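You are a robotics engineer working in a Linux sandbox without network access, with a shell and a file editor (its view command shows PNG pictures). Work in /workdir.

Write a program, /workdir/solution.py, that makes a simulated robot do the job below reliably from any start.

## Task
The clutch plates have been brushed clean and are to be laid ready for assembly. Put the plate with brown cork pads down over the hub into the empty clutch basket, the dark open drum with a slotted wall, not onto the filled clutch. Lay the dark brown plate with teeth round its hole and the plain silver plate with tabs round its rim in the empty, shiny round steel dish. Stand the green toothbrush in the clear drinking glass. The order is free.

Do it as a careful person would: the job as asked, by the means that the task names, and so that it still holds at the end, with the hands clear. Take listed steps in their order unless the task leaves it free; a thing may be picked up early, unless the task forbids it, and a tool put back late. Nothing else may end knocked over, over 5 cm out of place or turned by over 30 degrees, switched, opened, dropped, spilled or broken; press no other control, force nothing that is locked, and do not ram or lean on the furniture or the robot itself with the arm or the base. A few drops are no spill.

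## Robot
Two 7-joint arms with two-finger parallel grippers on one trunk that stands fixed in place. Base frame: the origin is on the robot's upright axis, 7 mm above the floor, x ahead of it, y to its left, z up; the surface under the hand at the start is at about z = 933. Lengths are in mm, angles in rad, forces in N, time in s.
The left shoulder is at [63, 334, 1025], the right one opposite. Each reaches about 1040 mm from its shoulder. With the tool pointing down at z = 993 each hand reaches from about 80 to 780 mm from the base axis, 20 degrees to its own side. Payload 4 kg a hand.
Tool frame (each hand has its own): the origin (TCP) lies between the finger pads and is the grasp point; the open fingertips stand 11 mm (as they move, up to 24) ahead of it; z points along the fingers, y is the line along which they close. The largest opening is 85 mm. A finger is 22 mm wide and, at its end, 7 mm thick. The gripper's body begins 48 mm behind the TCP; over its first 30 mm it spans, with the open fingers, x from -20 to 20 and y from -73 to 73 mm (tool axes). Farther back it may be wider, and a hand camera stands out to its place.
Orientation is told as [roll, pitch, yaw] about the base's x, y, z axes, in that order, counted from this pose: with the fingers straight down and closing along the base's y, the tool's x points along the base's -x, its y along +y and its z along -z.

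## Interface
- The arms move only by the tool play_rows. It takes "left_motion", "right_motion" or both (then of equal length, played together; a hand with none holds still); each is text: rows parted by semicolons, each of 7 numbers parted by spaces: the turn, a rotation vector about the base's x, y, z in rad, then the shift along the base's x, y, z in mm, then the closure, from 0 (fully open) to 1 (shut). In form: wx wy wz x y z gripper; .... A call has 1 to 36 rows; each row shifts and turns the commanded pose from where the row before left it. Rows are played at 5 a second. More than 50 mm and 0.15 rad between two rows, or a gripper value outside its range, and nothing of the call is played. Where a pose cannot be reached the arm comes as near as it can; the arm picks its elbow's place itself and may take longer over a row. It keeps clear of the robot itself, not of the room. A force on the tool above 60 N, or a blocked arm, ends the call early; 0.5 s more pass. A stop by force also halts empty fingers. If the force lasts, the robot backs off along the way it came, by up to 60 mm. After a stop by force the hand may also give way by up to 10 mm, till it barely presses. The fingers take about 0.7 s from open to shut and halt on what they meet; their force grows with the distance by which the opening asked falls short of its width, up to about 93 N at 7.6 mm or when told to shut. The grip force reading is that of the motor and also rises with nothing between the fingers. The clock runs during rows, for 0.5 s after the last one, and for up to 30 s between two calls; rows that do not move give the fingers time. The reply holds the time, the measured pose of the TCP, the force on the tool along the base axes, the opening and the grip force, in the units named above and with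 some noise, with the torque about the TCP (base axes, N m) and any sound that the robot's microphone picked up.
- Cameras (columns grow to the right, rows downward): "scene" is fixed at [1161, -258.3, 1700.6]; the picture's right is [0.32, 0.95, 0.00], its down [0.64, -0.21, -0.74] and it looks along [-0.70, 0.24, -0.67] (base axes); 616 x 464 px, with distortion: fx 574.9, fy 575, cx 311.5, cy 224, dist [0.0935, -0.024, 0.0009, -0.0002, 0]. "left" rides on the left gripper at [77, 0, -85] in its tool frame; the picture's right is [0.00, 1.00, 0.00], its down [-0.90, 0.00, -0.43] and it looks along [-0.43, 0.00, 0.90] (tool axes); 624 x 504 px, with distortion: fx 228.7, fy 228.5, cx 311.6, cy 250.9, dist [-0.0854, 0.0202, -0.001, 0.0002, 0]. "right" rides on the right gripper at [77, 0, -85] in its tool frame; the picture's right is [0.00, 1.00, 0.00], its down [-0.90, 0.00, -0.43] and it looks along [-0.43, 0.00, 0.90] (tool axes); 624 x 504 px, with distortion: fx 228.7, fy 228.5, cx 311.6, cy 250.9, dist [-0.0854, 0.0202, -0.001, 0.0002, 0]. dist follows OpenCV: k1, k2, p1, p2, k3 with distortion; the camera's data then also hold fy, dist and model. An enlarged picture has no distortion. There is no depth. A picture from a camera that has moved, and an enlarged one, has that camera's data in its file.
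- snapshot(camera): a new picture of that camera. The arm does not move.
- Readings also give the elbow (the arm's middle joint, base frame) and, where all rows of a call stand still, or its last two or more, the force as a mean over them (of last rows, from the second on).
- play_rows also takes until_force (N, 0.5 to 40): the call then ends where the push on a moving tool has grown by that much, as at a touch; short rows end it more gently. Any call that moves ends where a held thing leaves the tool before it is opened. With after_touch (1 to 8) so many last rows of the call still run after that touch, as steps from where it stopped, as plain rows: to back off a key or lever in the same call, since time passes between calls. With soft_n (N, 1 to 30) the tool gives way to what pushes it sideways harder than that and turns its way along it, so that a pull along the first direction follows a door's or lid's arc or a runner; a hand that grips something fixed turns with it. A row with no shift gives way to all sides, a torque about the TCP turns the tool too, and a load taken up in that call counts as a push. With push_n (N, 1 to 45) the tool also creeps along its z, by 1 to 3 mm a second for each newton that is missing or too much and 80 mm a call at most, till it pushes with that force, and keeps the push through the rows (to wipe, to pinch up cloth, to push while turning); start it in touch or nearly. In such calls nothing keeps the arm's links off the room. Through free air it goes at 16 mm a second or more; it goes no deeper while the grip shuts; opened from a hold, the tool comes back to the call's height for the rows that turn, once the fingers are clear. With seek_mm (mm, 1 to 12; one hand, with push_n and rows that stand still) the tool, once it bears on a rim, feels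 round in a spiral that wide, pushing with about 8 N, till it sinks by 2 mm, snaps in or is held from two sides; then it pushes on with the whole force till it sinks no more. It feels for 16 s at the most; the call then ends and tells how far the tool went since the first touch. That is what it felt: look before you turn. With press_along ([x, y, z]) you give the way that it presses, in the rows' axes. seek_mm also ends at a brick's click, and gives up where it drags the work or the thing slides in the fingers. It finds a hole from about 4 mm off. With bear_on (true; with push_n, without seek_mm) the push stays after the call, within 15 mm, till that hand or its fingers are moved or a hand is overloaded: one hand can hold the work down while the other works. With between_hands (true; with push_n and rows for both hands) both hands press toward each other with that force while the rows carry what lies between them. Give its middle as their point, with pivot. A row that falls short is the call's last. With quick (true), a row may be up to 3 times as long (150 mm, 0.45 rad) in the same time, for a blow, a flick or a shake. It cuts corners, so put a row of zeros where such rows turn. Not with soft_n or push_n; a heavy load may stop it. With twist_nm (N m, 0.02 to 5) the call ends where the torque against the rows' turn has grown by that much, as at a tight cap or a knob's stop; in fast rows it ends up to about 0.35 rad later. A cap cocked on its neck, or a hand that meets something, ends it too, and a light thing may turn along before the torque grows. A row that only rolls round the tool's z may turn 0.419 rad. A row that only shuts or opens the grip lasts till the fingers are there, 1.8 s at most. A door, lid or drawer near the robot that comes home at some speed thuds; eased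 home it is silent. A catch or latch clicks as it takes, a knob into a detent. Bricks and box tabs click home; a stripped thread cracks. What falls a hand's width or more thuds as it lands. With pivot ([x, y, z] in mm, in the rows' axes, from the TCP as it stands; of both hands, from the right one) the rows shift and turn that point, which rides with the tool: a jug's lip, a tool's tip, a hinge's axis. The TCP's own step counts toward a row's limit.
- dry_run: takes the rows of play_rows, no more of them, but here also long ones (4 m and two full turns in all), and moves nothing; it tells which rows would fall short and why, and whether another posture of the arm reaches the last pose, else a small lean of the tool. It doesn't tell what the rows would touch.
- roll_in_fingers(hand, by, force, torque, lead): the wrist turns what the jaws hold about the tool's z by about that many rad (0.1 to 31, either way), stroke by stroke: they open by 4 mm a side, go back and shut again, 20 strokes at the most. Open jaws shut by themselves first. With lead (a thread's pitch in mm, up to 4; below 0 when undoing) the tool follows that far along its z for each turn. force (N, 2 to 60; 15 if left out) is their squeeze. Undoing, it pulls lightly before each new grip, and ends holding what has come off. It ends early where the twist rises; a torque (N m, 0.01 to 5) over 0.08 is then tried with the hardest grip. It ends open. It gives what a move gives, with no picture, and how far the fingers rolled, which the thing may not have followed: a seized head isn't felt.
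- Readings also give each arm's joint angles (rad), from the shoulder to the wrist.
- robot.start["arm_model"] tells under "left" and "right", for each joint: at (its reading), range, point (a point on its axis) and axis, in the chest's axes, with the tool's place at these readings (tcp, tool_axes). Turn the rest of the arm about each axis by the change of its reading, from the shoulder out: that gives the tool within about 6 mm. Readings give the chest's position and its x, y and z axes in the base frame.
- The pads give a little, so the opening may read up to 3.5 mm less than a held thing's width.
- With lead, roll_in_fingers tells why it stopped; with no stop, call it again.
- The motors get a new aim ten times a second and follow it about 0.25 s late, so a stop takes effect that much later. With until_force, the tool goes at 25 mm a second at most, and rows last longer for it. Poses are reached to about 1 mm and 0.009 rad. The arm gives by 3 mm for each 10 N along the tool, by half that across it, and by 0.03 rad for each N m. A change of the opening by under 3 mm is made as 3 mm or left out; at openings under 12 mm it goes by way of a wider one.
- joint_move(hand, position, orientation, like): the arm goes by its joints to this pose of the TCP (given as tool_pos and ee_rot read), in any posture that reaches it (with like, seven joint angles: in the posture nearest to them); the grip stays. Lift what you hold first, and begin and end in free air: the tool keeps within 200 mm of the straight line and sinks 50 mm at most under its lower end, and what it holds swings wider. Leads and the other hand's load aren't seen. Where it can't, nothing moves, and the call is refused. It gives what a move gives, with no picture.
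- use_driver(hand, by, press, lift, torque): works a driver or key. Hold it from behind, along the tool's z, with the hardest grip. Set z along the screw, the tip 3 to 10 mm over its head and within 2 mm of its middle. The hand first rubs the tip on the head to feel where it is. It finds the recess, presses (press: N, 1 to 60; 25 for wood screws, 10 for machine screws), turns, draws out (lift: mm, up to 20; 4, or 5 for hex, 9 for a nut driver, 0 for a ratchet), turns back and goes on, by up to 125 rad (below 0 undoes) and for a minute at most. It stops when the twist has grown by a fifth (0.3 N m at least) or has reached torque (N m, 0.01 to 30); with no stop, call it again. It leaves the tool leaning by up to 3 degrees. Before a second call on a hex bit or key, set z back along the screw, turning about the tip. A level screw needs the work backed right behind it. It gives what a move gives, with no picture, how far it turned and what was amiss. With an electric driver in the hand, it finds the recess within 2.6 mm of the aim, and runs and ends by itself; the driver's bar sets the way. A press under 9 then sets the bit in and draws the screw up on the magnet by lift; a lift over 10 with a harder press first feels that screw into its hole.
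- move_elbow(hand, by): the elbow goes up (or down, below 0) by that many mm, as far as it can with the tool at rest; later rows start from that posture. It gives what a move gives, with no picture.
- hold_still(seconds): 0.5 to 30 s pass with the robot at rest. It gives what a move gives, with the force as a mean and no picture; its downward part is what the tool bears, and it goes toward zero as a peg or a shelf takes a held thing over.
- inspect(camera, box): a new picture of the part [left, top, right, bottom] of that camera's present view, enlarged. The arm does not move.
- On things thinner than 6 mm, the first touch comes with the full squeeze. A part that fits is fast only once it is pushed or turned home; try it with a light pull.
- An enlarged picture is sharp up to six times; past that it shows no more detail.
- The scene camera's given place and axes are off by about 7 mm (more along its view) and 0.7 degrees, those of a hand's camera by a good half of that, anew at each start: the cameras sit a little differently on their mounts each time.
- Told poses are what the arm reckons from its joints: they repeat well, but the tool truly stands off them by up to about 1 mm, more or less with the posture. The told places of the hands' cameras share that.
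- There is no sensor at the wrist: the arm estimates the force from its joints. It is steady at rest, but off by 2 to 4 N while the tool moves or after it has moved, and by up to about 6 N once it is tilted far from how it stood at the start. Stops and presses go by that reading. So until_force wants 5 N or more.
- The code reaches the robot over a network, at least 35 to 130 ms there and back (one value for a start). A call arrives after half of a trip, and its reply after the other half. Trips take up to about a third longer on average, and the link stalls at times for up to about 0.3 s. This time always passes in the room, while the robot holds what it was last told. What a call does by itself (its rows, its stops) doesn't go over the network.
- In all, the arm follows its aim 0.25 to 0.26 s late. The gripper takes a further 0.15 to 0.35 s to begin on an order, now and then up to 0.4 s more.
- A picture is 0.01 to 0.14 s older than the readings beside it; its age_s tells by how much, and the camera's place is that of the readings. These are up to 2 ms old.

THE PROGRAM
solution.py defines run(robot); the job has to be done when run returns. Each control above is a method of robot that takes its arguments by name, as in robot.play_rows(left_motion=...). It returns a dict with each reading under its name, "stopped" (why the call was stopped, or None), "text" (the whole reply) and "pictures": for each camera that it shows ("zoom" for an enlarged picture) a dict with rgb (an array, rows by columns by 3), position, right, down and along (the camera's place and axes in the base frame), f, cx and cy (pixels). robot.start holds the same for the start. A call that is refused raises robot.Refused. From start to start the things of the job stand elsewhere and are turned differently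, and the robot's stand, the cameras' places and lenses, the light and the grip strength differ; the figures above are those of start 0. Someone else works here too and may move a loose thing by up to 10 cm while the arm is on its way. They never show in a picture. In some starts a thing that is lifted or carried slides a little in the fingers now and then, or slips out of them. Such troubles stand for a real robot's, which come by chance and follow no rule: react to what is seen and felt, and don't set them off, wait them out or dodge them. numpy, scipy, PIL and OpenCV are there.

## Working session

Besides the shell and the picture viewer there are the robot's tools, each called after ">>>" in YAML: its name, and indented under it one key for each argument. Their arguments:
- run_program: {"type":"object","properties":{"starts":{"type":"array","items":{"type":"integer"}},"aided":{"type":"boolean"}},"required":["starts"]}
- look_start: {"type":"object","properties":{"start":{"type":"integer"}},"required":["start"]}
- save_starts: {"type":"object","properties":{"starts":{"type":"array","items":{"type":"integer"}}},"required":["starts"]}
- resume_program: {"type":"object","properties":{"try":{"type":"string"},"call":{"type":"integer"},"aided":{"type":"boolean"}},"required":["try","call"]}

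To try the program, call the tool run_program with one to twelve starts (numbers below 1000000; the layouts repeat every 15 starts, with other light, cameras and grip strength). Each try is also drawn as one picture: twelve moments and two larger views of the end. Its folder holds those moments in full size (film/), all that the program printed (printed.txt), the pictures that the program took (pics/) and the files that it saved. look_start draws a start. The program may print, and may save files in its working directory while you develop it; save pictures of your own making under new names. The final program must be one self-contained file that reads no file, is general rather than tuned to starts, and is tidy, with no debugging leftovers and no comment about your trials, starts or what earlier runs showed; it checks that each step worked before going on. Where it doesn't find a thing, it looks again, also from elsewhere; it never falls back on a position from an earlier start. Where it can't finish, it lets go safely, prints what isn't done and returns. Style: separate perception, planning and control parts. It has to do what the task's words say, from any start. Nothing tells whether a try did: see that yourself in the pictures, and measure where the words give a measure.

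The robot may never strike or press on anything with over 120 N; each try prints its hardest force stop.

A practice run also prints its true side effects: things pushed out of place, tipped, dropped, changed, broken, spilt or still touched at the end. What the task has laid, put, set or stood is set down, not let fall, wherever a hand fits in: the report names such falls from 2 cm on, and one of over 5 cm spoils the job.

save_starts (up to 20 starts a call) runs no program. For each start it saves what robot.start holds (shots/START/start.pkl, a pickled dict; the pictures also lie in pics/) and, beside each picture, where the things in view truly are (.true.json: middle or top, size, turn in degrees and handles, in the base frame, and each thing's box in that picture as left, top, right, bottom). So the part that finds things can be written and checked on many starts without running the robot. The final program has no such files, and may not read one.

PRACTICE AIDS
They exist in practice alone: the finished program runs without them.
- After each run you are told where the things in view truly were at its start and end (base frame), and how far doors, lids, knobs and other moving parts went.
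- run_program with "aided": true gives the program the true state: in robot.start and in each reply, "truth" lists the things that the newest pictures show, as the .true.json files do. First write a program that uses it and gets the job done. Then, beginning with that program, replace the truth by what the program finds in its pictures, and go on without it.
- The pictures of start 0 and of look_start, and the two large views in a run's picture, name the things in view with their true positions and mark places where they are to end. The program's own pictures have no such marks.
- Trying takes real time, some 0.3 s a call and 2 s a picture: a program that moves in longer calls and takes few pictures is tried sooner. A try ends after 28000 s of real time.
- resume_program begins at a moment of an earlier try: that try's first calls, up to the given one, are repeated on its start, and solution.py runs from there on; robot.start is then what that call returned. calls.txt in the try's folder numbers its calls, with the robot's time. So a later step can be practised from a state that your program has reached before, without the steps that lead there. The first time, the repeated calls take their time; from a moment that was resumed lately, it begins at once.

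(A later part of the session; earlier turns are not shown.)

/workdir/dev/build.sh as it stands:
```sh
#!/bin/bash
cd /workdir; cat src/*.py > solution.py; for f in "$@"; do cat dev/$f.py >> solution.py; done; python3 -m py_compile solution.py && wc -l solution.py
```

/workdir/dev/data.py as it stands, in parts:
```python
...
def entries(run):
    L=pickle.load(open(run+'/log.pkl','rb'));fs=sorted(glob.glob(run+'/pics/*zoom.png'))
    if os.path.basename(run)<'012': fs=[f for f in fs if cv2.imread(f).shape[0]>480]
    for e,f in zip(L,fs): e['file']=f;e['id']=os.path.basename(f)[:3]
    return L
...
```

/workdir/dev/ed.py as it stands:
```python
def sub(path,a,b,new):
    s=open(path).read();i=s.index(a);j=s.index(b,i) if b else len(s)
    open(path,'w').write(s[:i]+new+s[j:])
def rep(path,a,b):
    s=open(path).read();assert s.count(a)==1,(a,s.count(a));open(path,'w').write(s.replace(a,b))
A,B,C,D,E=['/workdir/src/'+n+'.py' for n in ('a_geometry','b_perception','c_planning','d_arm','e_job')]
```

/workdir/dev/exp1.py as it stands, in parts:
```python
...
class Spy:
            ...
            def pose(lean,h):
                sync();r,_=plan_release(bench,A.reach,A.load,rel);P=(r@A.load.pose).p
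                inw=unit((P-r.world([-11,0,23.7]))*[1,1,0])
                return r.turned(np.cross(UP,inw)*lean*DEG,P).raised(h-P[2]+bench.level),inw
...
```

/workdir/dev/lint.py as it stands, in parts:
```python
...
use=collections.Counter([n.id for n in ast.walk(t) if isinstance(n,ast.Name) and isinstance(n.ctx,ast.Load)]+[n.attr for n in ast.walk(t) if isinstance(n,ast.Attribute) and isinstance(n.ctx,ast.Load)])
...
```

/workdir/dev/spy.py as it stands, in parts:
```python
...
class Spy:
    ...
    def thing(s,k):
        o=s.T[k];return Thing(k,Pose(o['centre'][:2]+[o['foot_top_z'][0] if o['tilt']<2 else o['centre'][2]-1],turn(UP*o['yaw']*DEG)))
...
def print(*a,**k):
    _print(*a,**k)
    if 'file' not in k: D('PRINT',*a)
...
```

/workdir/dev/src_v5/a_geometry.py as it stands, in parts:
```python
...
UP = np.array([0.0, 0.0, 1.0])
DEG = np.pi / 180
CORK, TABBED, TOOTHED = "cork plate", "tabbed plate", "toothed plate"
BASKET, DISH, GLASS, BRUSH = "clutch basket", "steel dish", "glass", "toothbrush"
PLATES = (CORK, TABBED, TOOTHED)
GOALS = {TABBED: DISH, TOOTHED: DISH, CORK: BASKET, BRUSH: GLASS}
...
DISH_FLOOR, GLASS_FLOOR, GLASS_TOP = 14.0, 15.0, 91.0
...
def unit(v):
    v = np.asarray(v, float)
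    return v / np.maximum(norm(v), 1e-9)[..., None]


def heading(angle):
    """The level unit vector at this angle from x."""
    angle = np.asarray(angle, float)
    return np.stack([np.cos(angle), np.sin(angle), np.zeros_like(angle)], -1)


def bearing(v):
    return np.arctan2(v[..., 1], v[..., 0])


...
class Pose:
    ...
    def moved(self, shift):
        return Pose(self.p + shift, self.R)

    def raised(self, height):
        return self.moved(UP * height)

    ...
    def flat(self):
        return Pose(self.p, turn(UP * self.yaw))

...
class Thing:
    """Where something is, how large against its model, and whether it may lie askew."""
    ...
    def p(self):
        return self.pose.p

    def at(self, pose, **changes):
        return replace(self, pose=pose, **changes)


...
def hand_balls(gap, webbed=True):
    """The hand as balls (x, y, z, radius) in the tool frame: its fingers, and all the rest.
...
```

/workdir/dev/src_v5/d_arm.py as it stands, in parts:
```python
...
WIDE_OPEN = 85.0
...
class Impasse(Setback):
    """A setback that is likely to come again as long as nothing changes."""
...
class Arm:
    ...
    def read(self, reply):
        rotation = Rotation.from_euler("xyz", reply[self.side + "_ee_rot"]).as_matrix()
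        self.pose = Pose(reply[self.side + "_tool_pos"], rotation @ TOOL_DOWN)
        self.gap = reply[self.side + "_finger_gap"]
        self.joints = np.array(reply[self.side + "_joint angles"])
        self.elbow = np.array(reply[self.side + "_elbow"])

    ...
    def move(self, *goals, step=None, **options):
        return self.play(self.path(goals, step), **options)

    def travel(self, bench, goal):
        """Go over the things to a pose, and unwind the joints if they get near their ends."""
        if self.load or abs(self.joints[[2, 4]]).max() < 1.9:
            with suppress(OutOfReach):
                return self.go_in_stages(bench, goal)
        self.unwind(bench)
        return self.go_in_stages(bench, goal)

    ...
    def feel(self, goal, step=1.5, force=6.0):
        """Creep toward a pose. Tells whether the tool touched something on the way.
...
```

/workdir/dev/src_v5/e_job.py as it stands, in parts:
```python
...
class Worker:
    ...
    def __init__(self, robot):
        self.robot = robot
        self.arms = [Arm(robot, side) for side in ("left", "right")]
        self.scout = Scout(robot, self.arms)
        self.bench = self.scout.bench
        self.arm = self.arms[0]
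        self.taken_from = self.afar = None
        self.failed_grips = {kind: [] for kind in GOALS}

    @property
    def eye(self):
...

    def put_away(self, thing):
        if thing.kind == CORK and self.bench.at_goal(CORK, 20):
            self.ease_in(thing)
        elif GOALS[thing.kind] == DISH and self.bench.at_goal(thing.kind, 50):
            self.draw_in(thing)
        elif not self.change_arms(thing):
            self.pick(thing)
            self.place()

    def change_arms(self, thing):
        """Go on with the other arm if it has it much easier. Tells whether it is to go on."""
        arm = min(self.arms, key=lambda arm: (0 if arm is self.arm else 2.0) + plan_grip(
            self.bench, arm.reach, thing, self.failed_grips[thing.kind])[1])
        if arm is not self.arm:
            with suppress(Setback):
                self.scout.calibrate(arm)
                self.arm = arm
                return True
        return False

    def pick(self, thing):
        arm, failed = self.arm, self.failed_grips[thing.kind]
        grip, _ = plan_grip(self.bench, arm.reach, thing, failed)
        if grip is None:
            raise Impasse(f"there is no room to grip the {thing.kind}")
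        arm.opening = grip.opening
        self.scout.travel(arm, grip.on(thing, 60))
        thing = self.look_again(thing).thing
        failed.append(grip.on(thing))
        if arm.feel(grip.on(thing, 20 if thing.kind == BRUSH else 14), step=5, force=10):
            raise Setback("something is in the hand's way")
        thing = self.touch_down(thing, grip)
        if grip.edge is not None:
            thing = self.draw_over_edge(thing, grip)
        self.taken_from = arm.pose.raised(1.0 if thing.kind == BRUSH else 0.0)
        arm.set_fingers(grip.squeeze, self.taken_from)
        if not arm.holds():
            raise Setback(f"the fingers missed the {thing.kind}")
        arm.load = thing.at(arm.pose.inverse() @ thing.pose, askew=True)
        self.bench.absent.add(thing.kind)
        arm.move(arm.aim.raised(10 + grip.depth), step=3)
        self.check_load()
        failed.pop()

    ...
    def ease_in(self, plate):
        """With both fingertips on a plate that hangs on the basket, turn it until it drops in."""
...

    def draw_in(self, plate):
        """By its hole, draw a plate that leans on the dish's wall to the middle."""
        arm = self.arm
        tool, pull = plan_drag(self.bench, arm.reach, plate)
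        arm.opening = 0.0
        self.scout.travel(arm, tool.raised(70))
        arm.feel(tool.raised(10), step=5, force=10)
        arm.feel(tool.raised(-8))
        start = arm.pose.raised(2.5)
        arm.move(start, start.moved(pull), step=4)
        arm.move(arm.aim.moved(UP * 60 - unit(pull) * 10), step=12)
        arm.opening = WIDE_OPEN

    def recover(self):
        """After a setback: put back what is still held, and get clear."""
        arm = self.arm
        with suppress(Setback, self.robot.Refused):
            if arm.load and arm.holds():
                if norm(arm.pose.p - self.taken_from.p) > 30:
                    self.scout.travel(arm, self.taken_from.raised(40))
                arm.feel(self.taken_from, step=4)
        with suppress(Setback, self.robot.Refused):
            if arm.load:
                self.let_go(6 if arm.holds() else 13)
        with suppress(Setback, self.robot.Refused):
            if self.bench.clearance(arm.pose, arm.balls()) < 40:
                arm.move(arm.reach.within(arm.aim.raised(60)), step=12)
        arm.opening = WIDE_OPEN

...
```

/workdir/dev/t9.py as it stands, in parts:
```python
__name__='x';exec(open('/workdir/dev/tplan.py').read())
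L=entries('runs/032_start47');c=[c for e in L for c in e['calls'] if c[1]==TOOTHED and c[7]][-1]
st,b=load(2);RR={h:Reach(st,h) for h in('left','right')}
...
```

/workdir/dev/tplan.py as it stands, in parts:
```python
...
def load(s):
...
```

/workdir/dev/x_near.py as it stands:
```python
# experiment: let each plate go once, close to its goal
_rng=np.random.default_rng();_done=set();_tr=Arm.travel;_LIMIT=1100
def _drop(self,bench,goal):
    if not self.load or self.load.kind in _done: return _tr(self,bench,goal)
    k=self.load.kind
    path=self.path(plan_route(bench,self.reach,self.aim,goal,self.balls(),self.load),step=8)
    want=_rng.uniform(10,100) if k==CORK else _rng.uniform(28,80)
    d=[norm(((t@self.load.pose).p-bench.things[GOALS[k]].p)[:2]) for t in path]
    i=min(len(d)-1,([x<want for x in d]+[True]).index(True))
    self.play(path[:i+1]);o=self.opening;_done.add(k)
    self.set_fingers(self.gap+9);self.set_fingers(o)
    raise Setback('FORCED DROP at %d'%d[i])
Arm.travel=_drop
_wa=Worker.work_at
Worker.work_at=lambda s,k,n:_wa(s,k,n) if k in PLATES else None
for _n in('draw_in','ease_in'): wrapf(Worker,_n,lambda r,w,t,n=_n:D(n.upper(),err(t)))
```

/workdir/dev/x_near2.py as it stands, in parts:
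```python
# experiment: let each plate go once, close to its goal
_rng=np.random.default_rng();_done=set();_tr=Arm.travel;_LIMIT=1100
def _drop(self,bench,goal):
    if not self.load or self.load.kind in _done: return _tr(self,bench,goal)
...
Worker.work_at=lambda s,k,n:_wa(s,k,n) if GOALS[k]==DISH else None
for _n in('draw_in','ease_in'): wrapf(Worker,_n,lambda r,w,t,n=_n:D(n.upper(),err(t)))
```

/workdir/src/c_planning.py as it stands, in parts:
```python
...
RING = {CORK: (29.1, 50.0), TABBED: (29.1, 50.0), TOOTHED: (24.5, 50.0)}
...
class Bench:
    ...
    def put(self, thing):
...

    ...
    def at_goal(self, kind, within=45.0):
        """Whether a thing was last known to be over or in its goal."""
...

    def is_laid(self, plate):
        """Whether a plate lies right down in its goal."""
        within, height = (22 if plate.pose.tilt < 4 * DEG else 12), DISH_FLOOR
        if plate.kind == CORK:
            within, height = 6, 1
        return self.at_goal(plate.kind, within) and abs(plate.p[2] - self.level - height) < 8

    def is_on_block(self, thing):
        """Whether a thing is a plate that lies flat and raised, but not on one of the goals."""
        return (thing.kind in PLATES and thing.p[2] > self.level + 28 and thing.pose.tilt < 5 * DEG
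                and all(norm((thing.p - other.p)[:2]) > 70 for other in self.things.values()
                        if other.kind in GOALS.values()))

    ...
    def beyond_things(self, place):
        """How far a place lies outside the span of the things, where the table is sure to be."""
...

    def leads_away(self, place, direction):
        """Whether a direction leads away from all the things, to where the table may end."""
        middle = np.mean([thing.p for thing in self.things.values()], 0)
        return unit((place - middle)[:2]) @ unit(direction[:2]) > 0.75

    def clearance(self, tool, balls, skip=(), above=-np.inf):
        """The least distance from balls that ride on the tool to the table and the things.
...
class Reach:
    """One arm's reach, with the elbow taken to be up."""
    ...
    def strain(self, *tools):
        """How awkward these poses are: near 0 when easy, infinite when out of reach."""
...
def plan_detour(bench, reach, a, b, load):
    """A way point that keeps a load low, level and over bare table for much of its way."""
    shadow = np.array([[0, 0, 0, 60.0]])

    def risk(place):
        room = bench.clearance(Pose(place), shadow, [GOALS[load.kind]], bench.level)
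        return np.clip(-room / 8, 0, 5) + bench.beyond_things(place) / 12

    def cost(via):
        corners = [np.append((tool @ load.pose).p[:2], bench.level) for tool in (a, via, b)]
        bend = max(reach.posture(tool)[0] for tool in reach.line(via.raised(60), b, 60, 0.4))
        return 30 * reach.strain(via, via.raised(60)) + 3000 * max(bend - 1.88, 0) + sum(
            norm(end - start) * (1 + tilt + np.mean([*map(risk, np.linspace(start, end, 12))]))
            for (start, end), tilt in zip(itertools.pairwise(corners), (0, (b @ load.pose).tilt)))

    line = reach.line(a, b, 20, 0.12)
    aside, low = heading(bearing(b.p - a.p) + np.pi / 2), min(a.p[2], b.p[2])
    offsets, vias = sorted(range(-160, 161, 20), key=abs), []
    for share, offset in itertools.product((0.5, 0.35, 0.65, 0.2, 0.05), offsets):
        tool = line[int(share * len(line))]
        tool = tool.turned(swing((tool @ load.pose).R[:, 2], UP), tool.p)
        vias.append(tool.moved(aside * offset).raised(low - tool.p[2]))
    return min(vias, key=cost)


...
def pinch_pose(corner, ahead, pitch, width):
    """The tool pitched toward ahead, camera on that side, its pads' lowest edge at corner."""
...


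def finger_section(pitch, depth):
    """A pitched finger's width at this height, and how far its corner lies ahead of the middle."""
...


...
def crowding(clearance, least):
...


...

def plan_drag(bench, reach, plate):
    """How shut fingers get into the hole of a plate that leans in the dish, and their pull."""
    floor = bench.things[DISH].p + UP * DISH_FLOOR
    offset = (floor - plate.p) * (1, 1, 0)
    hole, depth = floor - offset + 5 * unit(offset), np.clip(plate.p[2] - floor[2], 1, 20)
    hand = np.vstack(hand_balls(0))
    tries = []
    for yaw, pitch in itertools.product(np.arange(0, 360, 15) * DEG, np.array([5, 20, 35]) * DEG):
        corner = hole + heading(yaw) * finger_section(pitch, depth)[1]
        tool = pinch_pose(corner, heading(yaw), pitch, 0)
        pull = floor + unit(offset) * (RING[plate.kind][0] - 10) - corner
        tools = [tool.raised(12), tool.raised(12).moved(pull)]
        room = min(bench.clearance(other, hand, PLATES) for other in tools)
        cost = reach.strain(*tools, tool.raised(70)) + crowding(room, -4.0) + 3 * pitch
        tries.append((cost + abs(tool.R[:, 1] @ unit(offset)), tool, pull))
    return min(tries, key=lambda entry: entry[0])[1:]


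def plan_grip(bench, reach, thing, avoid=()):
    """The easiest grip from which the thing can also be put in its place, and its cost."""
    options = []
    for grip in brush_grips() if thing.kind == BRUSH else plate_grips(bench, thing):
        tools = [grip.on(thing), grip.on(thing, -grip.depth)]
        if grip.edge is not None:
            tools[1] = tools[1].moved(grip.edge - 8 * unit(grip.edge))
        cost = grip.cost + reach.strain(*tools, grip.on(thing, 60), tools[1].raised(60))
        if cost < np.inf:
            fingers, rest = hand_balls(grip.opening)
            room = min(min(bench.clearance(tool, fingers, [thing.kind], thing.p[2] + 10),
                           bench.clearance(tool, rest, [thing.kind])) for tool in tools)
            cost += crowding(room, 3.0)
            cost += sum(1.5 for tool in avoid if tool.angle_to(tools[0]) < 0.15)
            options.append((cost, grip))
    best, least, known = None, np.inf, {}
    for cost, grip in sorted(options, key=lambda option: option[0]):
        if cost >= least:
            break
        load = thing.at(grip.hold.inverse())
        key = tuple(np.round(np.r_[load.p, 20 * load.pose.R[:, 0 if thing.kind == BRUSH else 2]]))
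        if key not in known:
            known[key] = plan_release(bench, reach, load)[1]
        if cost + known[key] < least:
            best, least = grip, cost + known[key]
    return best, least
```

>>> run_program:
  starts: [47,2,17,50,54,57,45,49]
  aided: true

```text
start 47: the program ran to its end; ended at 394 s after 327 calls; force stops 0; side effects: none; picture: runs/033_start47/film.png
truly, at the start (base frame, mm): cork-lined clutch plate middle [821.0, 206.0, 944.0], turned -98.0 degrees; clutch basket top [707.0, 42.0, 945.0], turned -92.0 degrees; toothed clutch plate middle [631.0, -156.0, 988.0], turned -92.0 degrees; steel parts dish middle [865.0, -3.0, 963.0], turned -92.0 degrees; tabbed clutch plate middle [651.0, 214.0, 993.0], turned -92.0 degrees; green toothbrush middle [582.0, 164.0, 950.0], turned -91.0 degrees; tumbler middle [478.0, -359.0, 988.0], turned 82.0 degrees; wood offcut middle [631.0, -156.0, 965.0], turned -2.0 degrees
truly, at the end (base frame, mm): cork-lined clutch plate middle [821.0, 210.0, 944.0], turned -99.0 degrees; clutch basket top [706.0, 42.0, 945.0], turned -92.0 degrees; toothed clutch plate middle [850.0, -6.0, 964.0], turned -117.0 degrees; steel parts dish middle [865.0, -3.0, 963.0], turned -92.0 degrees; tabbed clutch plate middle [870.0, -2.0, 957.0], turned 25.0 degrees; green toothbrush middle [582.0, 164.0, 950.0], turned -91.0 degrees; tumbler middle [478.0, -359.0, 988.0], turned 82.0 degrees
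tabbed plate: FORCED DROP at 71
toothed plate: FORCED DROP at 56
toothed plate: row 27 steps farther than a row can; nothing moved
toothed plate: row 27 steps farther than a row can; nothing moved
toothed plate: row 27 steps farther than a row can; nothing moved
toothed plate: row 27 steps farther than a row can; nothing moved
toothed plate: row 27 steps farther than a row can; nothing moved
toothed plate: row 27 steps farther than a row can; nothing moved
toothed plate: row 27 steps farther than a row can; nothing moved
toothed plate: row 27 steps farther than a row can; nothing moved
toothed plate: row 27 steps farther than a row can; nothing moved
toothed plate: row 27 steps farther than a row can; nothing moved
toothed plate: row 27 steps farther than a row can; nothing moved
toothed plate: row 27 steps farther than a row can; nothing moved
toothed plate: row 27 steps farther than a row can; nothing moved
toothed plate: row 27 steps farther than a row can; nothing moved
toothed plate: row 27 steps farther than a row can; nothing moved
toothed plate: row 27 steps farther than a row can; nothing moved
toothed plate: row 27 steps farther than a row can; nothing moved
toothed plate: row 27 steps farther than a row can; nothing moved
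toothed plate: row 27 steps farther than a row can; nothing moved
Not done: the toothed plate is not in the steel dish (row 27 steps farther than a row can; nothing moved).

start 2: the program ran to its end; ended at 348 s after 251 calls; force stops 0; side effects: none; picture: runs/033_start2/film.png
truly, at the start (base frame, mm): cork-lined clutch plate middle [821.0, 205.0, 944.0], turned -98.0 degrees; clutch basket top [707.0, 42.0, 945.0], turned -92.0 degrees; toothed clutch plate middle [631.0, -157.0, 988.0], turned -92.0 degrees; steel parts dish middle [865.0, -3.0, 963.0], turned -92.0 degrees; tabbed clutch plate middle [651.0, 214.0, 993.0], turned -92.0 degrees; green toothbrush middle [582.0, 163.0, 950.0], turned -91.0 degrees; tumbler middle [477.0, -359.0, 988.0], turned 82.0 degrees; wood offcut middle [631.0, -157.0, 965.0], turned -2.0 degrees
truly, at the end (base frame, mm): cork-lined clutch plate middle [821.0, 205.0, 944.0], turned -98.0 degrees; clutch basket top [706.0, 42.0, 945.0], turned -91.0 degrees; toothed clutch plate middle [780.0, -29.0, 973.0], turned -98.0 degrees; steel parts dish middle [865.0, -3.0, 963.0], turned -92.0 degrees; tabbed clutch plate middle [793.0, 100.0, 945.0], turned -23.0 degrees; green toothbrush middle [582.0, 163.0, 950.0], turned -91.0 degrees; tumbler middle [477.0, -359.0, 988.0], turned 82.0 degrees
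truly, parts that move: idle screw of the near carburettor turns from 0 (shut) to 720 (open) degrees: 0 at the start, 0 to 0 on the way, 0 at the end
tabbed plate: FORCED DROP at 67
tabbed plate: stopped in row 1 (left hand): the held thing left the tool
tabbed plate: stopped in row 4 (left hand): the held thing left the tool
tabbed plate: there is no room to grip the tabbed plate
tabbed plate: there is no room to grip the tabbed plate
toothed plate: FORCED DROP at 68
toothed plate: there is no room to grip the toothed plate
toothed plate: there is no room to grip the toothed plate
tabbed plate: there is no room to grip the tabbed plate
tabbed plate: there is no room to grip the tabbed plate
toothed plate: there is no room to grip the toothed plate
toothed plate: there is no room to grip the toothed plate
Not done: the tabbed plate is not in the steel dish (there is no room to grip the tabbed plate).
Not done: the toothed plate is not in the steel dish (there is no room to grip the toothed plate).

start 17: the program ran to its end; ended at 275 s after 196 calls; force stops 0; side effects: none; picture: runs/033_start17/film.png
truly, at the start (base frame, mm): cork-lined clutch plate middle [821.0, 206.0, 944.0], turned -98.0 degrees; clutch basket top [707.0, 42.0, 945.0], turned -92.0 degrees; toothed clutch plate middle [631.0, -156.0, 988.0], turned -92.0 degrees; steel parts dish middle [865.0, -3.0, 963.0], turned -92.0 degrees; tabbed clutch plate middle [651.0, 214.0, 993.0], turned -92.0 degrees; green toothbrush middle [582.0, 164.0, 950.0], turned -91.0 degrees; tumbler middle [478.0, -359.0, 988.0], turned 82.0 degrees; wood offcut middle [631.0, -156.0, 965.0], turned -2.0 degrees; wood offcut middle [681.0, 222.0, 967.0], turned -92.0 degrees
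truly, at the end (base frame, mm): cork-lined clutch plate middle [821.0, 206.0, 944.0], turned -99.0 degrees; clutch basket top [706.0, 42.0, 945.0], turned -92.0 degrees; toothed clutch plate middle [863.0, -1.0, 959.0], turned -113.0 degrees; steel parts dish middle [866.0, -3.0, 963.0], turned -91.0 degrees; tabbed clutch plate middle [870.0, -5.0, 957.0], turned 48.0 degrees; green toothbrush middle [582.0, 164.0, 950.0], turned -91.0 degrees; tumbler middle [478.0, -359.0, 988.0], turned 82.0 degrees
tabbed plate: FORCED DROP at 60
toothed plate: FORCED DROP at 41
Done.

start 50: the program ran to its end; ended at 302 s after 253 calls; force stops 0; side effects: none; picture: runs/033_start50/film.png
truly, at the start (base frame, mm): cork-lined clutch plate middle [735.0, 219.0, 949.0], turned 22.0 degrees; clutch basket top [518.0, 54.0, 950.0], turned -96.0 degrees; toothed clutch plate middle [426.0, -137.0, 993.0], turned -96.0 degrees; steel parts dish middle [673.0, -4.0, 969.0], turned -96.0 degrees; tabbed clutch plate middle [478.0, 231.0, 998.0], turned -96.0 degrees; green toothbrush middle [324.0, 85.0, 955.0], turned -77.0 degrees; tumbler middle [332.0, -348.0, 994.0], turned 134.0 degrees; wood offcut middle [426.0, -137.0, 970.0], turned -6.0 degrees; empty clutch basket middle [518.0, 54.0, 973.0], turned -96.0 degrees; hardwood board middle [674.0, -214.0, 954.0], turned -96.0 degrees; red rag middle [700.0, -187.0, 965.0], its own corners [[569.0, -135.0, 961.0], [628.0, -272.0, 961.0], [807.0, -278.0, 959.0], [726.0, -91.0, 955.0]], 54% lying open
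truly, at the end (base frame, mm): cork-lined clutch plate middle [735.0, 219.0, 949.0], turned 22.0 degrees; clutch basket top [518.0, 54.0, 950.0], turned -96.0 degrees; toothed clutch plate middle [672.0, -6.0, 964.0], turned -110.0 degrees; steel parts dish middle [673.0, -4.0, 969.0], turned -96.0 degrees; tabbed clutch plate middle [674.0, -3.0, 962.0], turned 158.0 degrees; green toothbrush middle [324.0, 85.0, 955.0], turned -77.0 degrees; tumbler middle [332.0, -348.0, 994.0], turned 134.0 degrees; oiling brush middle [463.0, -609.0, 955.0], turned 84.0 degrees; steel wash tray middle [569.0, -611.0, 985.0], turned -96.0 degrees
tabbed plate: the tabbed plate has moved
tabbed plate: FORCED DROP at 66
toothed plate: the toothed plate has moved
toothed plate: FORCED DROP at 55
Done.

start 54: the program ran to its end; ended at 618 s after 420 calls; force stops 0; side effects: parts dish was pushed out of place; picture: runs/033_start54/film.png
truly, at the start (base frame, mm): cork-lined clutch plate middle [665.0, 225.0, 941.0], turned 157.0 degrees; clutch basket top [532.0, 65.0, 942.0], turned -89.0 degrees; toothed clutch plate middle [464.0, -136.0, 985.0], turned -89.0 degrees; steel parts dish middle [693.0, 26.0, 960.0], turned -89.0 degrees; tabbed clutch plate middle [471.0, 236.0, 990.0], turned -89.0 degrees; green toothbrush middle [304.0, -36.0, 946.0], turned -77.0 degrees; tumbler middle [383.0, -430.0, 985.0], turned -41.0 degrees; wood offcut middle [464.0, -136.0, 962.0], turned 1.0 degrees; wood offcut middle [501.0, 245.0, 964.0], turned -89.0 degrees; empty clutch basket middle [532.0, 65.0, 965.0], turned -89.0 degrees
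truly, at the end (base frame, mm): cork-lined clutch plate middle [665.0, 225.0, 941.0], turned 157.0 degrees; clutch basket top [532.0, 65.0, 942.0], turned -89.0 degrees; toothed clutch plate middle [873.0, 94.0, 961.0], turned -101.0 degrees; steel parts dish middle [889.0, 96.0, 960.0], turned -93.0 degrees; tabbed clutch plate middle [894.0, 98.0, 954.0], turned -4.0 degrees; green toothbrush middle [304.0, -36.0, 946.0], turned -77.0 degrees; tumbler middle [383.0, -430.0, 985.0], turned -41.0 degrees; oiling brush middle [557.0, -600.0, 947.0], turned 91.0 degrees
tabbed plate: FORCED DROP at 60
toothed plate: FORCED DROP at 46
Not done: the toothed plate is not in the steel dish (it did not stay there).

start 57: the program ran to its end; ended at 664 s after 441 calls; force stops 0; side effects: parts dish was pushed out of place; picture: runs/033_start57/film.png
truly, at the start (base frame, mm): cork-lined clutch plate middle [750.0, 336.0, 940.0], turned 64.0 degrees; clutch basket top [556.0, 157.0, 941.0], turned -88.0 degrees; toothed clutch plate middle [493.0, -45.0, 984.0], turned -88.0 degrees; steel parts dish middle [717.0, 123.0, 959.0], turned -88.0 degrees; tabbed clutch plate middle [490.0, 326.0, 989.0], turned -88.0 degrees; green toothbrush middle [370.0, -85.0, 945.0], turned -88.0 degrees; tumbler middle [438.0, -257.0, 984.0], turned -166.0 degrees; wood offcut middle [493.0, -45.0, 960.0], turned 2.0 degrees; empty clutch basket middle [556.0, 157.0, 964.0], turned -88.0 degrees; wood offcut middle [519.0, 336.0, 963.0], turned -88.0 degrees
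truly, at the end (base frame, mm): cork-lined clutch plate middle [750.0, 336.0, 940.0], turned 64.0 degrees; clutch basket top [556.0, 157.0, 941.0], turned -88.0 degrees; toothed clutch plate middle [825.0, 158.0, 960.0], turned -95.0 degrees; steel parts dish middle [840.0, 163.0, 959.0], turned -85.0 degrees; tabbed clutch plate middle [845.0, 163.0, 953.0], turned -90.0 degrees; green toothbrush middle [370.0, -85.0, 945.0], turned -88.0 degrees; tumbler middle [438.0, -257.0, 984.0], turned -166.0 degrees
truly, parts that move: idle screw of the near carburettor turns from 0 (shut) to 720 (open) degrees: 0 at the start, 0 to 0 on the way, 0 at the end
tabbed plate: stopped in row 5 (left hand): the held thing left the tool
tabbed plate: FORCED DROP at 54
toothed plate: FORCED DROP at 48
Not done: the toothed plate is not in the steel dish (it did not stay there).

start 45: the program ran to its end; ended at 264 s after 206 calls; force stops 0; side effects: none; picture: runs/033_start45/film.png
truly, at the start (base frame, mm): cork-lined clutch plate middle [695.0, 202.0, 935.0], turned 35.0 degrees; clutch basket top [562.0, 66.0, 936.0], turned -94.0 degrees; toothed clutch plate middle [477.0, -128.0, 979.0], turned -94.0 degrees; steel parts dish middle [718.0, 15.0, 954.0], turned -94.0 degrees; tabbed clutch plate middle [515.0, 242.0, 984.0], turned -94.0 degrees; green toothbrush middle [382.0, 206.0, 940.0], turned 118.0 degrees; tumbler middle [475.0, -292.0, 979.0], turned 57.0 degrees; wood offcut middle [477.0, -128.0, 955.0], turned -4.0 degrees; wood offcut middle [545.0, 248.0, 958.0], turned -94.0 degrees; empty clutch basket middle [562.0, 66.0, 958.0], turned -94.0 degrees
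truly, at the end (base frame, mm): cork-lined clutch plate middle [695.0, 202.0, 935.0], turned 35.0 degrees; clutch basket top [562.0, 66.0, 936.0], turned -94.0 degrees; toothed clutch plate middle [717.0, 12.0, 949.0], turned -81.0 degrees; steel parts dish middle [718.0, 14.0, 954.0], turned -95.0 degrees; tabbed clutch plate middle [722.0, 12.0, 948.0], turned -30.0 degrees; green toothbrush middle [382.0, 206.0, 940.0], turned 118.0 degrees; tumbler middle [475.0, -292.0, 979.0], turned 57.0 degrees; oiling brush middle [531.0, -598.0, 940.0], turned 86.0 degrees
tabbed plate: FORCED DROP at 34
toothed plate: FORCED DROP at 58
Done.

start 49: the program ran to its end; ended at 596 s after 396 calls; force stops 0; side effects: parts dish was pushed out of place; picture: runs/033_start49/film.png
truly, at the start (base frame, mm): cork-lined clutch plate middle [691.0, 406.0, 937.0], turned -99.0 degrees; clutch basket top [574.0, 170.0, 938.0], turned -87.0 degrees; toothed clutch plate middle [515.0, -33.0, 981.0], turned -87.0 degrees; steel parts dish middle [736.0, 139.0, 956.0], turned -87.0 degrees; tabbed clutch plate middle [505.0, 338.0, 986.0], turned -87.0 degrees; green toothbrush middle [342.0, 70.0, 943.0], turned 105.0 degrees; tumbler middle [516.0, -210.0, 981.0], turned -164.0 degrees; wood offcut middle [515.0, -33.0, 958.0], turned 3.0 degrees; empty clutch basket middle [574.0, 170.0, 961.0], turned -87.0 degrees; hardwood board middle [772.0, -67.0, 941.0], turned -87.0 degrees; red rag middle [793.0, -36.0, 952.0], its own corners [[656.0, -7.0, 948.0], [737.0, -133.0, 948.0], [914.0, -108.0, 945.0], [803.0, 63.0, 943.0]], 54% lying open
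truly, at the end (base frame, mm): cork-lined clutch plate middle [691.0, 406.0, 937.0], turned -99.0 degrees; clutch basket top [574.0, 170.0, 938.0], turned -87.0 degrees; toothed clutch plate middle [897.0, 207.0, 958.0], turned -106.0 degrees; steel parts dish middle [913.0, 210.0, 956.0], turned -100.0 degrees; tabbed clutch plate middle [918.0, 209.0, 950.0], turned 82.0 degrees; green toothbrush middle [342.0, 70.0, 943.0], turned 105.0 degrees; tumbler middle [516.0, -210.0, 981.0], turned -164.0 degrees
tabbed plate: FORCED DROP at 54
tabbed plate: it found no way there; nothing moved
toothed plate: FORCED DROP at 35
Not done: the toothed plate is not in the steel dish (it did not stay there).
```

```bash
cd /workdir && sed -n '/FORCED DROP at 67/,/no room/p' runs/033_start2/debug.txt | cut -c1-170; echo; sed -n '/FORCED DROP at 68/,/no room/p' runs/033_start2/debug.txt | cut -c1-170; for s in 17 45 49 50 54 57 47; do echo == $s; grep -E "DRAW_IN|PRINT|touch " runs/033_start$s/debug.txt | cut -c1-140 | head -12; done
```

```text
135.3 #88 PRINT tabbed plate: FORCED DROP at 67
137.0 #89 let go tabbed 828,54,991 t0 s1.019 E 34.3,-46.0,47.2 y-19 T2
140.4 #92   recognis [sight] sup 1.00 vis 1.00 steel  866,-2,942 t0 s1.017 E 1.0,0.2,0.2 y-0 T0
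141.7 #94   recognis [sight] NONE tabbed 828,54,991 t0 s1.019 E 34.3,-46.0,47.2 y-19 T2
143.4 #98   recognis [scan] sup 0.99 vis 1.00 tabbed 793,101,943 t2 s1.019 E -0.4,0.9,-0.3 y0 T2
149.7 #100   recognis [sight] sup 0.99 vis 1.00 tabbed 793,101,943 t2 s1.019 E -0.5,0.7,-0.0 y0 T2
153.7 #102   recognis [look_again] sup 0.97 vis 0.66 tabbed 793,101,943 t2 s1.019 E -0.3,0.4,-0.3 y-0 T2
156.7 #104   recognis [look_again] sup 0.95 vis 0.64 tabbed 793,101,944 t2 s1.018 E -0.3,0.6,0.2 y0 T2
164.5 #109  touch left pitch 45 tabbed 793,101,942 t0 s1.031 E -0.7,0.2,-1.8 y0 T2
167.6 #112   follow [check_load] sup 0.99 vis 0.53 tabbed 792,101,949 t1 s1.031 E -0.2,-0.1,-1.1 y1 T1
167.6 #112 picked gap 20.8 force 38.0
168.5 #113   ! play_rows stopped in row 1 (left hand): the held thing left the tool; the comman []
168.5 #113 PRINT tabbed plate: stopped in row 1 (left hand): the held thing left the tool
170.1 #114 let go tabbed 793,102,940 t0 s1.031 E -1.0,3.2,-3.1 y-0 T2
174.6 #117   recognis [sight] sup 1.00 vis 1.00 steel  865,-2,942 t0 s1.017 E 0.8,0.1,0.2 y-0 T0
176.3 #119   recognis [sight] sup 0.99 vis 1.00 tabbed 793,99,941 t2 s1.031 E -0.1,0.5,-2.3 y0 T2
179.8 #121   recognis [look_again] sup 0.97 vis 0.66 tabbed 793,99,941 t2 s1.031 E -0.8,0.1,-2.3 y0 T2
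182.7 #123   recognis [look_again] sup 0.94 vis 0.62 tabbed 793,99,942 t2 s1.031 E -0.8,0.1,-1.8 y0 T2
190.4 #128  touch left pitch 45 tabbed 793,99,942 t0 s1.032 E -0.8,0.1,-2.0 y0 T2
193.9 #130   ! play_rows stopped in row 4 (left hand): the held thing left the tool; the comman []
193.9 #130 PRINT tabbed plate: stopped in row 4 (left hand): the held thing left the tool
195.6 #131 let go tabbed 793,98,941 t0 s1.032 E 0.7,-1.4,-2.7 y2 T2
199.4 #134   recognis [sight] sup 1.00 vis 1.00 steel  865,-2,942 t0 s1.017 E 1.0,0.3,0.5 y-0 T0
201.9 #136   recognis [sight] sup 0.98 vis 1.00 tabbed 792,100,941 t2 s1.032 E -0.0,0.7,-2.4 y0 T2
201.9 #136 PRINT tabbed plate: there is no room to grip the tabbed plate

299.2 #211 PRINT toothed plate: FORCED DROP at 68
300.8 #212 let go toothe 801,-23,985 t0 s1.004 E 21.7,5.3,13.2 y-7 T36
304.1 #215   recognis [sight] sup 0.92 vis 1.00 steel  865,-2,942 t0 s1.017 E 0.9,0.3,0.2 y-0 T0
305.6 #217   recognis [sight] NONE toothe 801,-23,985 t0 s1.004 E 21.7,5.3,13.2 y-7 T36
307.4 #220   recognis [scan] sup 0.89 vis 1.00 toothe 781,-28,971 t36 s1.004 E 1.2,0.8,-1.0 y6 T36
313.0 #224   recognis [sight] sup 0.91 vis 1.00 toothe 780,-28,971 t36 s1.004 E 1.0,0.9,-0.5 y6 T36
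314.8 #226   recognis [sight] sup 0.90 vis 1.00 toothe 780,-28,971 t36 s1.004 E 0.8,0.9,-0.3 y6 T36
314.8 #226 PRINT toothed plate: there is no room to grip the toothed plate
== 17
101.5 #67  touch left pitch 40 tabbed 651,213,992 t0 s1.008 E 0.2,-0.0,0.3 y1 T0
132.0 #87 PRINT tabbed plate: FORCED DROP at 60
159.9 #109  touch left pitch 49 tabbed 790,105,944 t3 s1.011 E 0.8,-0.2,-0.1 y1 T3
198.1 #141  touch left pitch 40 toothe 632,-156,987 t0 s0.991 E 1.2,-0.8,0.2 y1 T0
250.4 #179 PRINT toothed plate: FORCED DROP at 41
274.8 #196 PRINT Done.
== 45
 99.1 #72  touch left pitch 30 tabbed 515,241,982 t0 s1.020 E 0.4,-0.3,-0.0 y-0 T0
130.8 #93 PRINT tabbed plate: FORCED DROP at 34
161.5 #121  touch left pitch 30 toothe 476,-128,977 t0 s1.005 E -0.2,-0.1,-0.6 y-0 T0
218.4 #168 PRINT toothed plate: FORCED DROP at 58
235.6 #182  touch left pitch 30 toothe 657,2,973 t0 s1.011 E 0.3,-0.4,-1.3 y-0 T0
263.6 #206 PRINT Done.
== 49
 94.6 #68  touch left pitch 30 tabbed 504,338,985 t0 s1.025 E -0.7,0.2,0.4 y0 T0
127.7 #89 PRINT tabbed plate: FORCED DROP at 54
154.4 #110  touch left pitch 57 tabbed 686,281,935 t0 s1.025 E -1.0,-0.2,0.4 y-0 T0
179.5 #127 PRINT tabbed plate: it found no way there; nothing moved
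214.6 #147  touch left pitch 30 toothe 514,-34,980 t0 s1.008 E -1.7,-0.4,0.2 y0 T0
271.3 #194 PRINT toothed plate: FORCED DROP at 35
291.4 #206 DRAW_IN toothe 720,133,956 t7 s1.008 E -12.9,-4.8,-0.7 y-0 T8
307.7 #216 DRAW_IN toothe 731,137,956 t7 s1.008 E -11.1,-4.6,-0.5 y-1 T8
323.9 #226 DRAW_IN toothe 742,140,956 t7 s1.008 E -11.7,-3.1,-0.5 y-1 T8
340.3 #236 DRAW_IN toothe 753,143,956 t7 s1.008 E -11.5,-6.4,-0.4 y-0 T8
356.8 #246 DRAW_IN toothe 764,148,956 t7 s1.008 E -11.7,-5.5,-0.6 y-0 T8
372.8 #256 DRAW_IN toothe 775,153,956 t7 s1.008 E -9.5,-5.6,-0.6 y-0 T8
== 50
 81.3 #64 PRINT tabbed plate: the tabbed plate has moved
107.6 #87  touch left pitch 30 tabbed 518,227,997 t0 s1.019 E -0.4,0.5,0.2 y-0 T0
154.7 #125 PRINT tabbed plate: FORCED DROP at 66
183.4 #149  touch left pitch 57 tabbed 635,115,947 t0 s1.017 E 0.5,-0.4,-0.9 y0 T0
215.4 #179  touch left pitch 30 toothe 426,-136,992 t0 s1.000 E 0.3,0.0,-1.0 y-1 T0
238.3 #202 PRINT toothed plate: the toothed plate has moved
256.6 #218  touch left pitch 30 toothe 434,-112,992 t0 s0.998 E -0.1,0.3,-0.9 y-1 T0
282.7 #237 PRINT toothed plate: FORCED DROP at 55
302.4 #253 PRINT Done.
== 54
110.5 #74  touch left pitch 30 tabbed 470,235,989 t0 s1.023 E -0.4,-0.6,0.2 y-1 T0
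142.1 #95 PRINT tabbed plate: FORCED DROP at 60
169.4 #117  touch left pitch 51 tabbed 620,128,939 t0 s1.027 E -0.6,-0.5,0.1 y0 T0
201.8 #147  touch left pitch 30 toothe 463,-136,983 t0 s1.006 E -0.2,-0.9,-0.1 y-0 T0
273.9 #209 PRINT toothed plate: FORCED DROP at 46
310.0 #233 DRAW_IN toothe 678,19,959 t7 s1.010 E -14.6,-4.2,-0.9 y-1 T7
326.2 #243 DRAW_IN toothe 692,22,957 t7 s1.010 E -12.2,-4.3,-2.0 y-2 T6
343.1 #253 DRAW_IN toothe 705,26,958 t6 s1.010 E -12.7,-3.2,-1.9 y-0 T6
360.1 #263 DRAW_IN toothe 717,29,957 t6 s1.010 E -12.3,-4.9,-2.4 y-1 T6
377.0 #273 DRAW_IN toothe 730,33,957 t6 s1.010 E -9.8,-3.9,-2.3 y-2 T6
395.2 #283 DRAW_IN toothe 739,35,958 t6 s1.010 E -10.6,-4.2,-1.8 y-1 T6
412.7 #292 DRAW_IN toothe 750,39,958 t6 s1.010 E -10.9,-3.3,-1.8 y-1 T6
== 57
114.6 #73  touch left pitch 30 tabbed 490,325,987 t0 s1.018 E 0.5,-0.7,-0.3 y-1 T0
142.0 #98 PRINT tabbed plate: stopped in row 5 (left hand): the held thing left the tool
165.8 #116  touch left pitch 30 tabbed 468,324,987 t0 s1.019 E 1.0,-1.2,-0.2 y-1 T0
182.8 #123 PRINT tabbed plate: FORCED DROP at 54
205.0 #139  touch left pitch 30 tabbed 683,162,979 t0 s1.025 E -0.5,0.6,-0.9 y-1 T0
238.5 #169  touch left pitch 30 toothe 492,-44,982 t0 s1.008 E -0.3,0.3,-0.6 y-1 T0
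312.0 #230 PRINT toothed plate: FORCED DROP at 48
342.4 #251 DRAW_IN toothe 701,116,956 t7 s1.015 E -5.6,-3.6,-2.1 y-1 T7
359.0 #261 DRAW_IN toothe 706,119,956 t7 s1.015 E -6.1,-1.7,-2.4 y-1 T7
375.9 #271 DRAW_IN toothe 712,120,956 t7 s1.015 E -7.4,-2.5,-2.6 y-2 T7
393.0 #281 DRAW_IN toothe 720,121,956 t7 s1.015 E -5.7,-3.3,-2.0 y-1 T7
410.5 #291 DRAW_IN toothe 725,124,956 t6 s1.015 E -5.1,-1.8,-2.3 y-1 T7
== 47
 98.5 #66  touch left pitch 40 tabbed 651,215,991 t0 s1.030 E 0.7,1.3,-0.3 y0 T0
137.0 #93 PRINT tabbed plate: FORCED DROP at 71
164.8 #114  touch left pitch 43 tabbed 789,109,943 t3 s1.036 E -0.8,0.3,-1.7 y1 T3
199.6 #144  touch left pitch 40 toothe 630,-156,986 t0 s1.012 E -0.2,-0.6,-0.2 y1 T0
261.9 #191 PRINT toothed plate: FORCED DROP at 56
278.8 #207 PRINT toothed plate: row 27 steps farther than a row can; nothing moved
285.0 #213 PRINT toothed plate: row 27 steps farther than a row can; nothing moved
290.4 #219 PRINT toothed plate: row 27 steps farther than a row can; nothing moved
295.9 #225 PRINT toothed plate: row 27 steps farther than a row can; nothing moved
301.3 #231 PRINT toothed plate: row 27 steps farther than a row can; nothing moved
306.8 #237 PRINT toothed plate: row 27 steps farther than a row can; nothing moved
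312.2 #243 PRINT toothed plate: row 27 steps farther than a row can; nothing moved
```

```bash
cd /workdir && python3 - <<'EOF'
exec(open('dev/ed.py').read())
sub(C,'    def is_laid','    def is_on_block','''    def is_laid(self, plate):
        """Whether a plate lies on the basket's floor, or all below the dish's rim."""
        within, height, play = (6, 1, 8) if plate.kind == CORK else (24, DISH_FLOOR + 2, 10)
        return self.at_goal(plate.kind, within) and abs(plate.p[2] - self.level - height) < play

''')
rep(C,'''    def leads_away(self''','''    def room_round(self, place, skip):
        """How far a place on the table is from the nearest thing or block."""
        return self.clearance(Pose(place), np.zeros((1, 4)), skip, self.level)

    def leads_away(self''')
rep(C,'''    shadow = np.array([[0, 0, 0, 60.0]])

    def risk(place):
        room = bench.clearance(Pose(place), shadow, [GOALS[load.kind]], bench.level)
        return np.clip(-room / 8, 0, 5) + bench.beyond_things(place) / 12
''','''
    def risk(place):
        overlap = 60 - bench.room_round(place, [GOALS[load.kind]])
        return np.clip(overlap / 8, 0, 5) + bench.beyond_things(place) / 12
''')
sub(C,'def plan_drag','def plan_grip','')
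s=open(C).read().rstrip('\n')+'''


def drag_target(bench, reach, plate):
    """Where a plate could be drawn: on into the dish, else to where it can be gripped, or None."""
    if GOALS[plate.kind] == DISH and bench.at_goal(plate.kind, 55):
        floor = bench.things[DISH].p + UP * DISH_FLOOR
        return floor + 9 * heading(bearing(plate.p - floor))
    start, places = np.append(plate.p[:2], bench.level), []
    for way, angle in itertools.product((30, 55, 80), np.arange(0, 360, 15) * DEG):
        place = start + way * heading(angle)
        rooms = [bench.room_round(point, [plate.kind]) for point in np.linspace(start, place, 8)]
        if min(rooms) > min(rooms[0] - 1, 52) and bench.beyond_things(place) < 20:
            places.append((way / 10 + bench.beyond_things(place) - min(rooms[-1], 90), place))
    for _, place in sorted(places, key=lambda entry: entry[0])[:6]:
        if plan_grip(bench, reach, plate.at(Pose(place, plate.pose.flat().R)))[0]:
            return place
    return None


def plan_drag(bench, reach, plate):
    """How shut fingers get into a plate's hole, and their pull; None if that is of no use."""
    target = drag_target(bench, reach, plate)
    if target is None:
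        return None
    along, depth = heading(bearing(target - plate.p)), np.clip(plate.p[2] - target[2] - 3, 0, 18)
    hand = np.vstack(hand_balls(0))
    best, least = None, np.inf
    for yaw, pitch in itertools.product(np.arange(0, 360, 15) * DEG, np.arange(5, 51, 15) * DEG):
        corner = plate.p + 5 * along - depth * UP + heading(yaw) * finger_section(pitch, depth)[1]
        tool = pinch_pose(corner, heading(yaw), pitch, 0)
        pull = (target + along * (RING[plate.kind][0] - 10) - corner) * (1, 1, 0)
        tools = [tool.raised(8).moved(pull * share) for share in (0, 0.5, 1)]
        room = min(bench.clearance(other, hand, PLATES) for other in tools)
        cost = (reach.strain(*tools, tool.raised(70)) + crowding(room, -2.0) + 3 * pitch
                + abs(tool.R[:, 1] @ along))
        if cost < least:
            best, least = (tool, pull), cost
    return best


'''
open(C,'w').write(s)
sub(E,'    def put_away','    def change_arms','''    def put_away(self, thing):
        if thing.kind == CORK and self.bench.at_goal(CORK, 20):
            self.ease_in(thing)
        elif not self.change_arms(thing):
            grip, _ = plan_grip(self.bench, self.arm.reach, thing, self.failed_grips[thing.kind])
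            if grip:
                self.pick(thing, grip)
                self.place()
            else:
                self.drag(thing)

''')
rep(E,'''    def pick(self, thing):
        arm, failed = self.arm, self.failed_grips[thing.kind]
        grip, _ = plan_grip(self.bench, arm.reach, thing, failed)
        if grip is None:
            raise Impasse(f"there is no room to grip the {thing.kind}")
''','''    def pick(self, thing, grip):
        arm, failed = self.arm, self.failed_grips[thing.kind]
''')
sub(E,'    def draw_in','    def recover','''    def drag(self, thing):
        """Draw a plate along by its hole. That may shift other things, so it is done sparingly."""
        arm = self.arm
        plan = thing.kind in PLATES and self.drags_left and plan_drag(self.bench, arm.reach, thing)
        if not plan:
            raise Impasse(f"there is no room to grip the {thing.kind}")
        tool, pull = plan
        self.drags_left -= 1
        arm.opening = 0.0
        self.scout.travel(arm, tool.raised(70))
        arm.feel(tool.raised(10), step=5, force=10)
        if arm.feel(tool.raised(-2)):
            tool = arm.pose.raised(2.5 if self.bench.at_goal(thing.kind, 55) else 0.0)
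        self.bench.put(thing.at(thing.pose.moved(pull - 10 * unit(pull))))
        arm.move(tool, tool.moved(pull), step=4)
        arm.move(arm.aim.moved(UP * 60 - unit(pull) * 10), step=12)
        arm.opening = WIDE_OPEN

''')
rep(E,'''        self.failed_grips = {kind: [] for kind in GOALS}
''','''        self.failed_grips = {kind: [] for kind in GOALS}
        self.drags_left = 4
''')
EOF
sed -i "s/'draw_in'/'drag'/" dev/x_near.py dev/x_near2.py
cat > dev/t10.py <<'EOF'
__name__='x';exec(open('/workdir/dev/tplan.py').read())
for run,k in (('032_start47',TOOTHED),('033_start2',TOOTHED),('033_start2',TABBED),('033_start47',TOOTHED)):
    L=entries('runs/'+run);c=[c for e in L for c in e['calls'] if c[1]==k and c[7]][-1]
    st,b=load(2);RR={h:Reach(st,h) for h in('left','right')}
    if k!=TABBED: b.put(b.things[TABBED].at(Pose(b.things[DISH].p+UP*14)))
    t=Thing(k,Pose(*c[7]).raised(b.level-942),c[4]);t.askew=True;b.put(t)
    for gone in (0,1):
        if gone: b.put(b.things[CORK].at(b.things[BASKET].pose))
        t0=time.time();d=plan_drag(b,RR['left'],t)
        print(run,k,t.p,plan(b,RR,k),drag_target(b,RR['left'],t),d and (d[0].p,int(180-d[0].tilt/DEG),int(d[0].yaw/DEG),d[1]),round(time.time()-t0,1))
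EOF
dev/build.sh; python3 dev/t10.py; python3 dev/lint.py
```

```text
1953 solution.py
032_start47 toothed plate [782.98 -26.   972.31] l 8.6 57@1>36@-30 h33 t15 [ 782.98 -106.    942.  ] (array([777.69, -29.58, 980.13]), 35, -14, array([  0.8 , -89.71,  -0.  ])) 1.8
032_start47 toothed plate [782.98 -26.   972.31] l 8.6 57@1>36@-30 h33 t15 [ 782.98 -106.    942.  ] (array([777.69, -29.58, 980.13]), 35, -14, array([  0.8 , -89.71,  -0.  ])) 1.8
033_start2 toothed plate [780.82 -28.24 972.04] toothe NONE [ 780.82 -108.24  942.  ] (array([776.08, -30.5 , 979.86]), 35, -30, array([  0.71, -89.91,  -0.  ])) 1.7
033_start2 toothed plate [780.82 -28.24 972.04] toothe NONE [ 780.82 -108.24  942.  ] (array([776.08, -30.5 , 979.86]), 35, -30, array([  0.71, -89.91,  -0.  ])) 1.7
033_start2 tabbed plate [793.26 100.64 941.57] l 17.3 51@-68>51@-16 h25 t8 None None 0.5
033_start2 tabbed plate [793.26 100.64 941.57] l 17.3 51@-68>51@-16 h25 t8 [814.48 121.85 942.  ] (array([792.31, 102.97, 967.39]), 34, 14, array([31.18, 31.18,  0.  ])) 1.0
033_start47 toothed plate [850.41  -5.96 961.83] toothe NONE [856.18  -4.79 956.  ] (array([844.63,  -4.97, 982.74]), 50, 0, array([14.58,  3.06, -0.  ])) 0.6
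033_start47 toothed plate [850.41  -5.96 961.83] toothe NONE [856.18  -4.79 956.  ] (array([844.63,  -4.97, 982.74]), 50, 0, array([14.58,  3.06, -0.  ])) 0.6
unused run
undefined set()
```

```bash
cd /workdir && python3 - <<'EOF'
import json,glob
for s in (5,20,4,19,2,17):
  for f in glob.glob(f'shots/{s}/pics/*scene.true.json'):
    for o in json.load(open(f))['things']:
        if any(w in o['name'] for w in('board','dish','rag','offcut','tumbler','empty')): print(s,o['name'],o.get('centre'),o.get('size'),o.get('yaw'))
EOF
```

```text
5 steel parts dish [673.0, -4.0, 969.0] [150.0, 146.0, 42.0] -96.0
5 tumbler [332.0, -348.0, 994.0] [80.0, 78.0, 92.0] 134.0
5 wood offcut [426.0, -137.0, 970.0] [160.0, 90.0, 45.0] -6.0
5 wood offcut [508.0, 236.0, 973.0] [130.0, 130.0, 50.0] -96.0
5 empty clutch basket [518.0, 54.0, 973.0] [104.0, 105.0, 50.0] -96.0
5 hardwood board [674.0, -214.0, 954.0] [211.0, 261.0, 12.0] -96.0
5 red rag [700.0, -187.0, 965.0] None None
4 steel parts dish [736.0, 139.0, 956.0] [150.0, 146.0, 42.0] -87.0
4 tumbler [516.0, -210.0, 981.0] [80.0, 78.0, 92.0] -164.0
4 wood offcut [515.0, -33.0, 958.0] [160.0, 90.0, 45.0] 3.0
4 empty clutch basket [574.0, 170.0, 961.0] [103.0, 104.0, 50.0] -87.0
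4 hardwood board [772.0, -67.0, 941.0] [212.0, 251.0, 11.0] -87.0
4 red rag [793.0, -36.0, 952.0] None None
19 steel parts dish [736.0, 139.0, 956.0] [150.0, 146.0, 42.0] -87.0
19 tumbler [516.0, -210.0, 981.0] [80.0, 78.0, 92.0] -164.0
19 wood offcut [515.0, -33.0, 958.0] [160.0, 90.0, 45.0] 3.0
19 empty clutch basket [574.0, 170.0, 961.0] [103.0, 104.0, 50.0] -87.0
2 steel parts dish [865.0, -3.0, 963.0] [150.0, 146.0, 42.0] -92.0
2 tumbler [477.0, -359.0, 988.0] [80.0, 78.0, 92.0] 82.0
2 wood offcut [631.0, -157.0, 965.0] [160.0, 90.0, 45.0] -2.0
17 steel parts dish [865.0, -3.0, 963.0] [150.0, 146.0, 42.0] -92.0
17 tumbler [478.0, -359.0, 988.0] [80.0, 78.0, 92.0] 82.0
17 wood offcut [631.0, -156.0, 965.0] [160.0, 90.0, 45.0] -2.0
17 wood offcut [681.0, 222.0, 967.0] [130.0, 130.0, 50.0] -92.0
```

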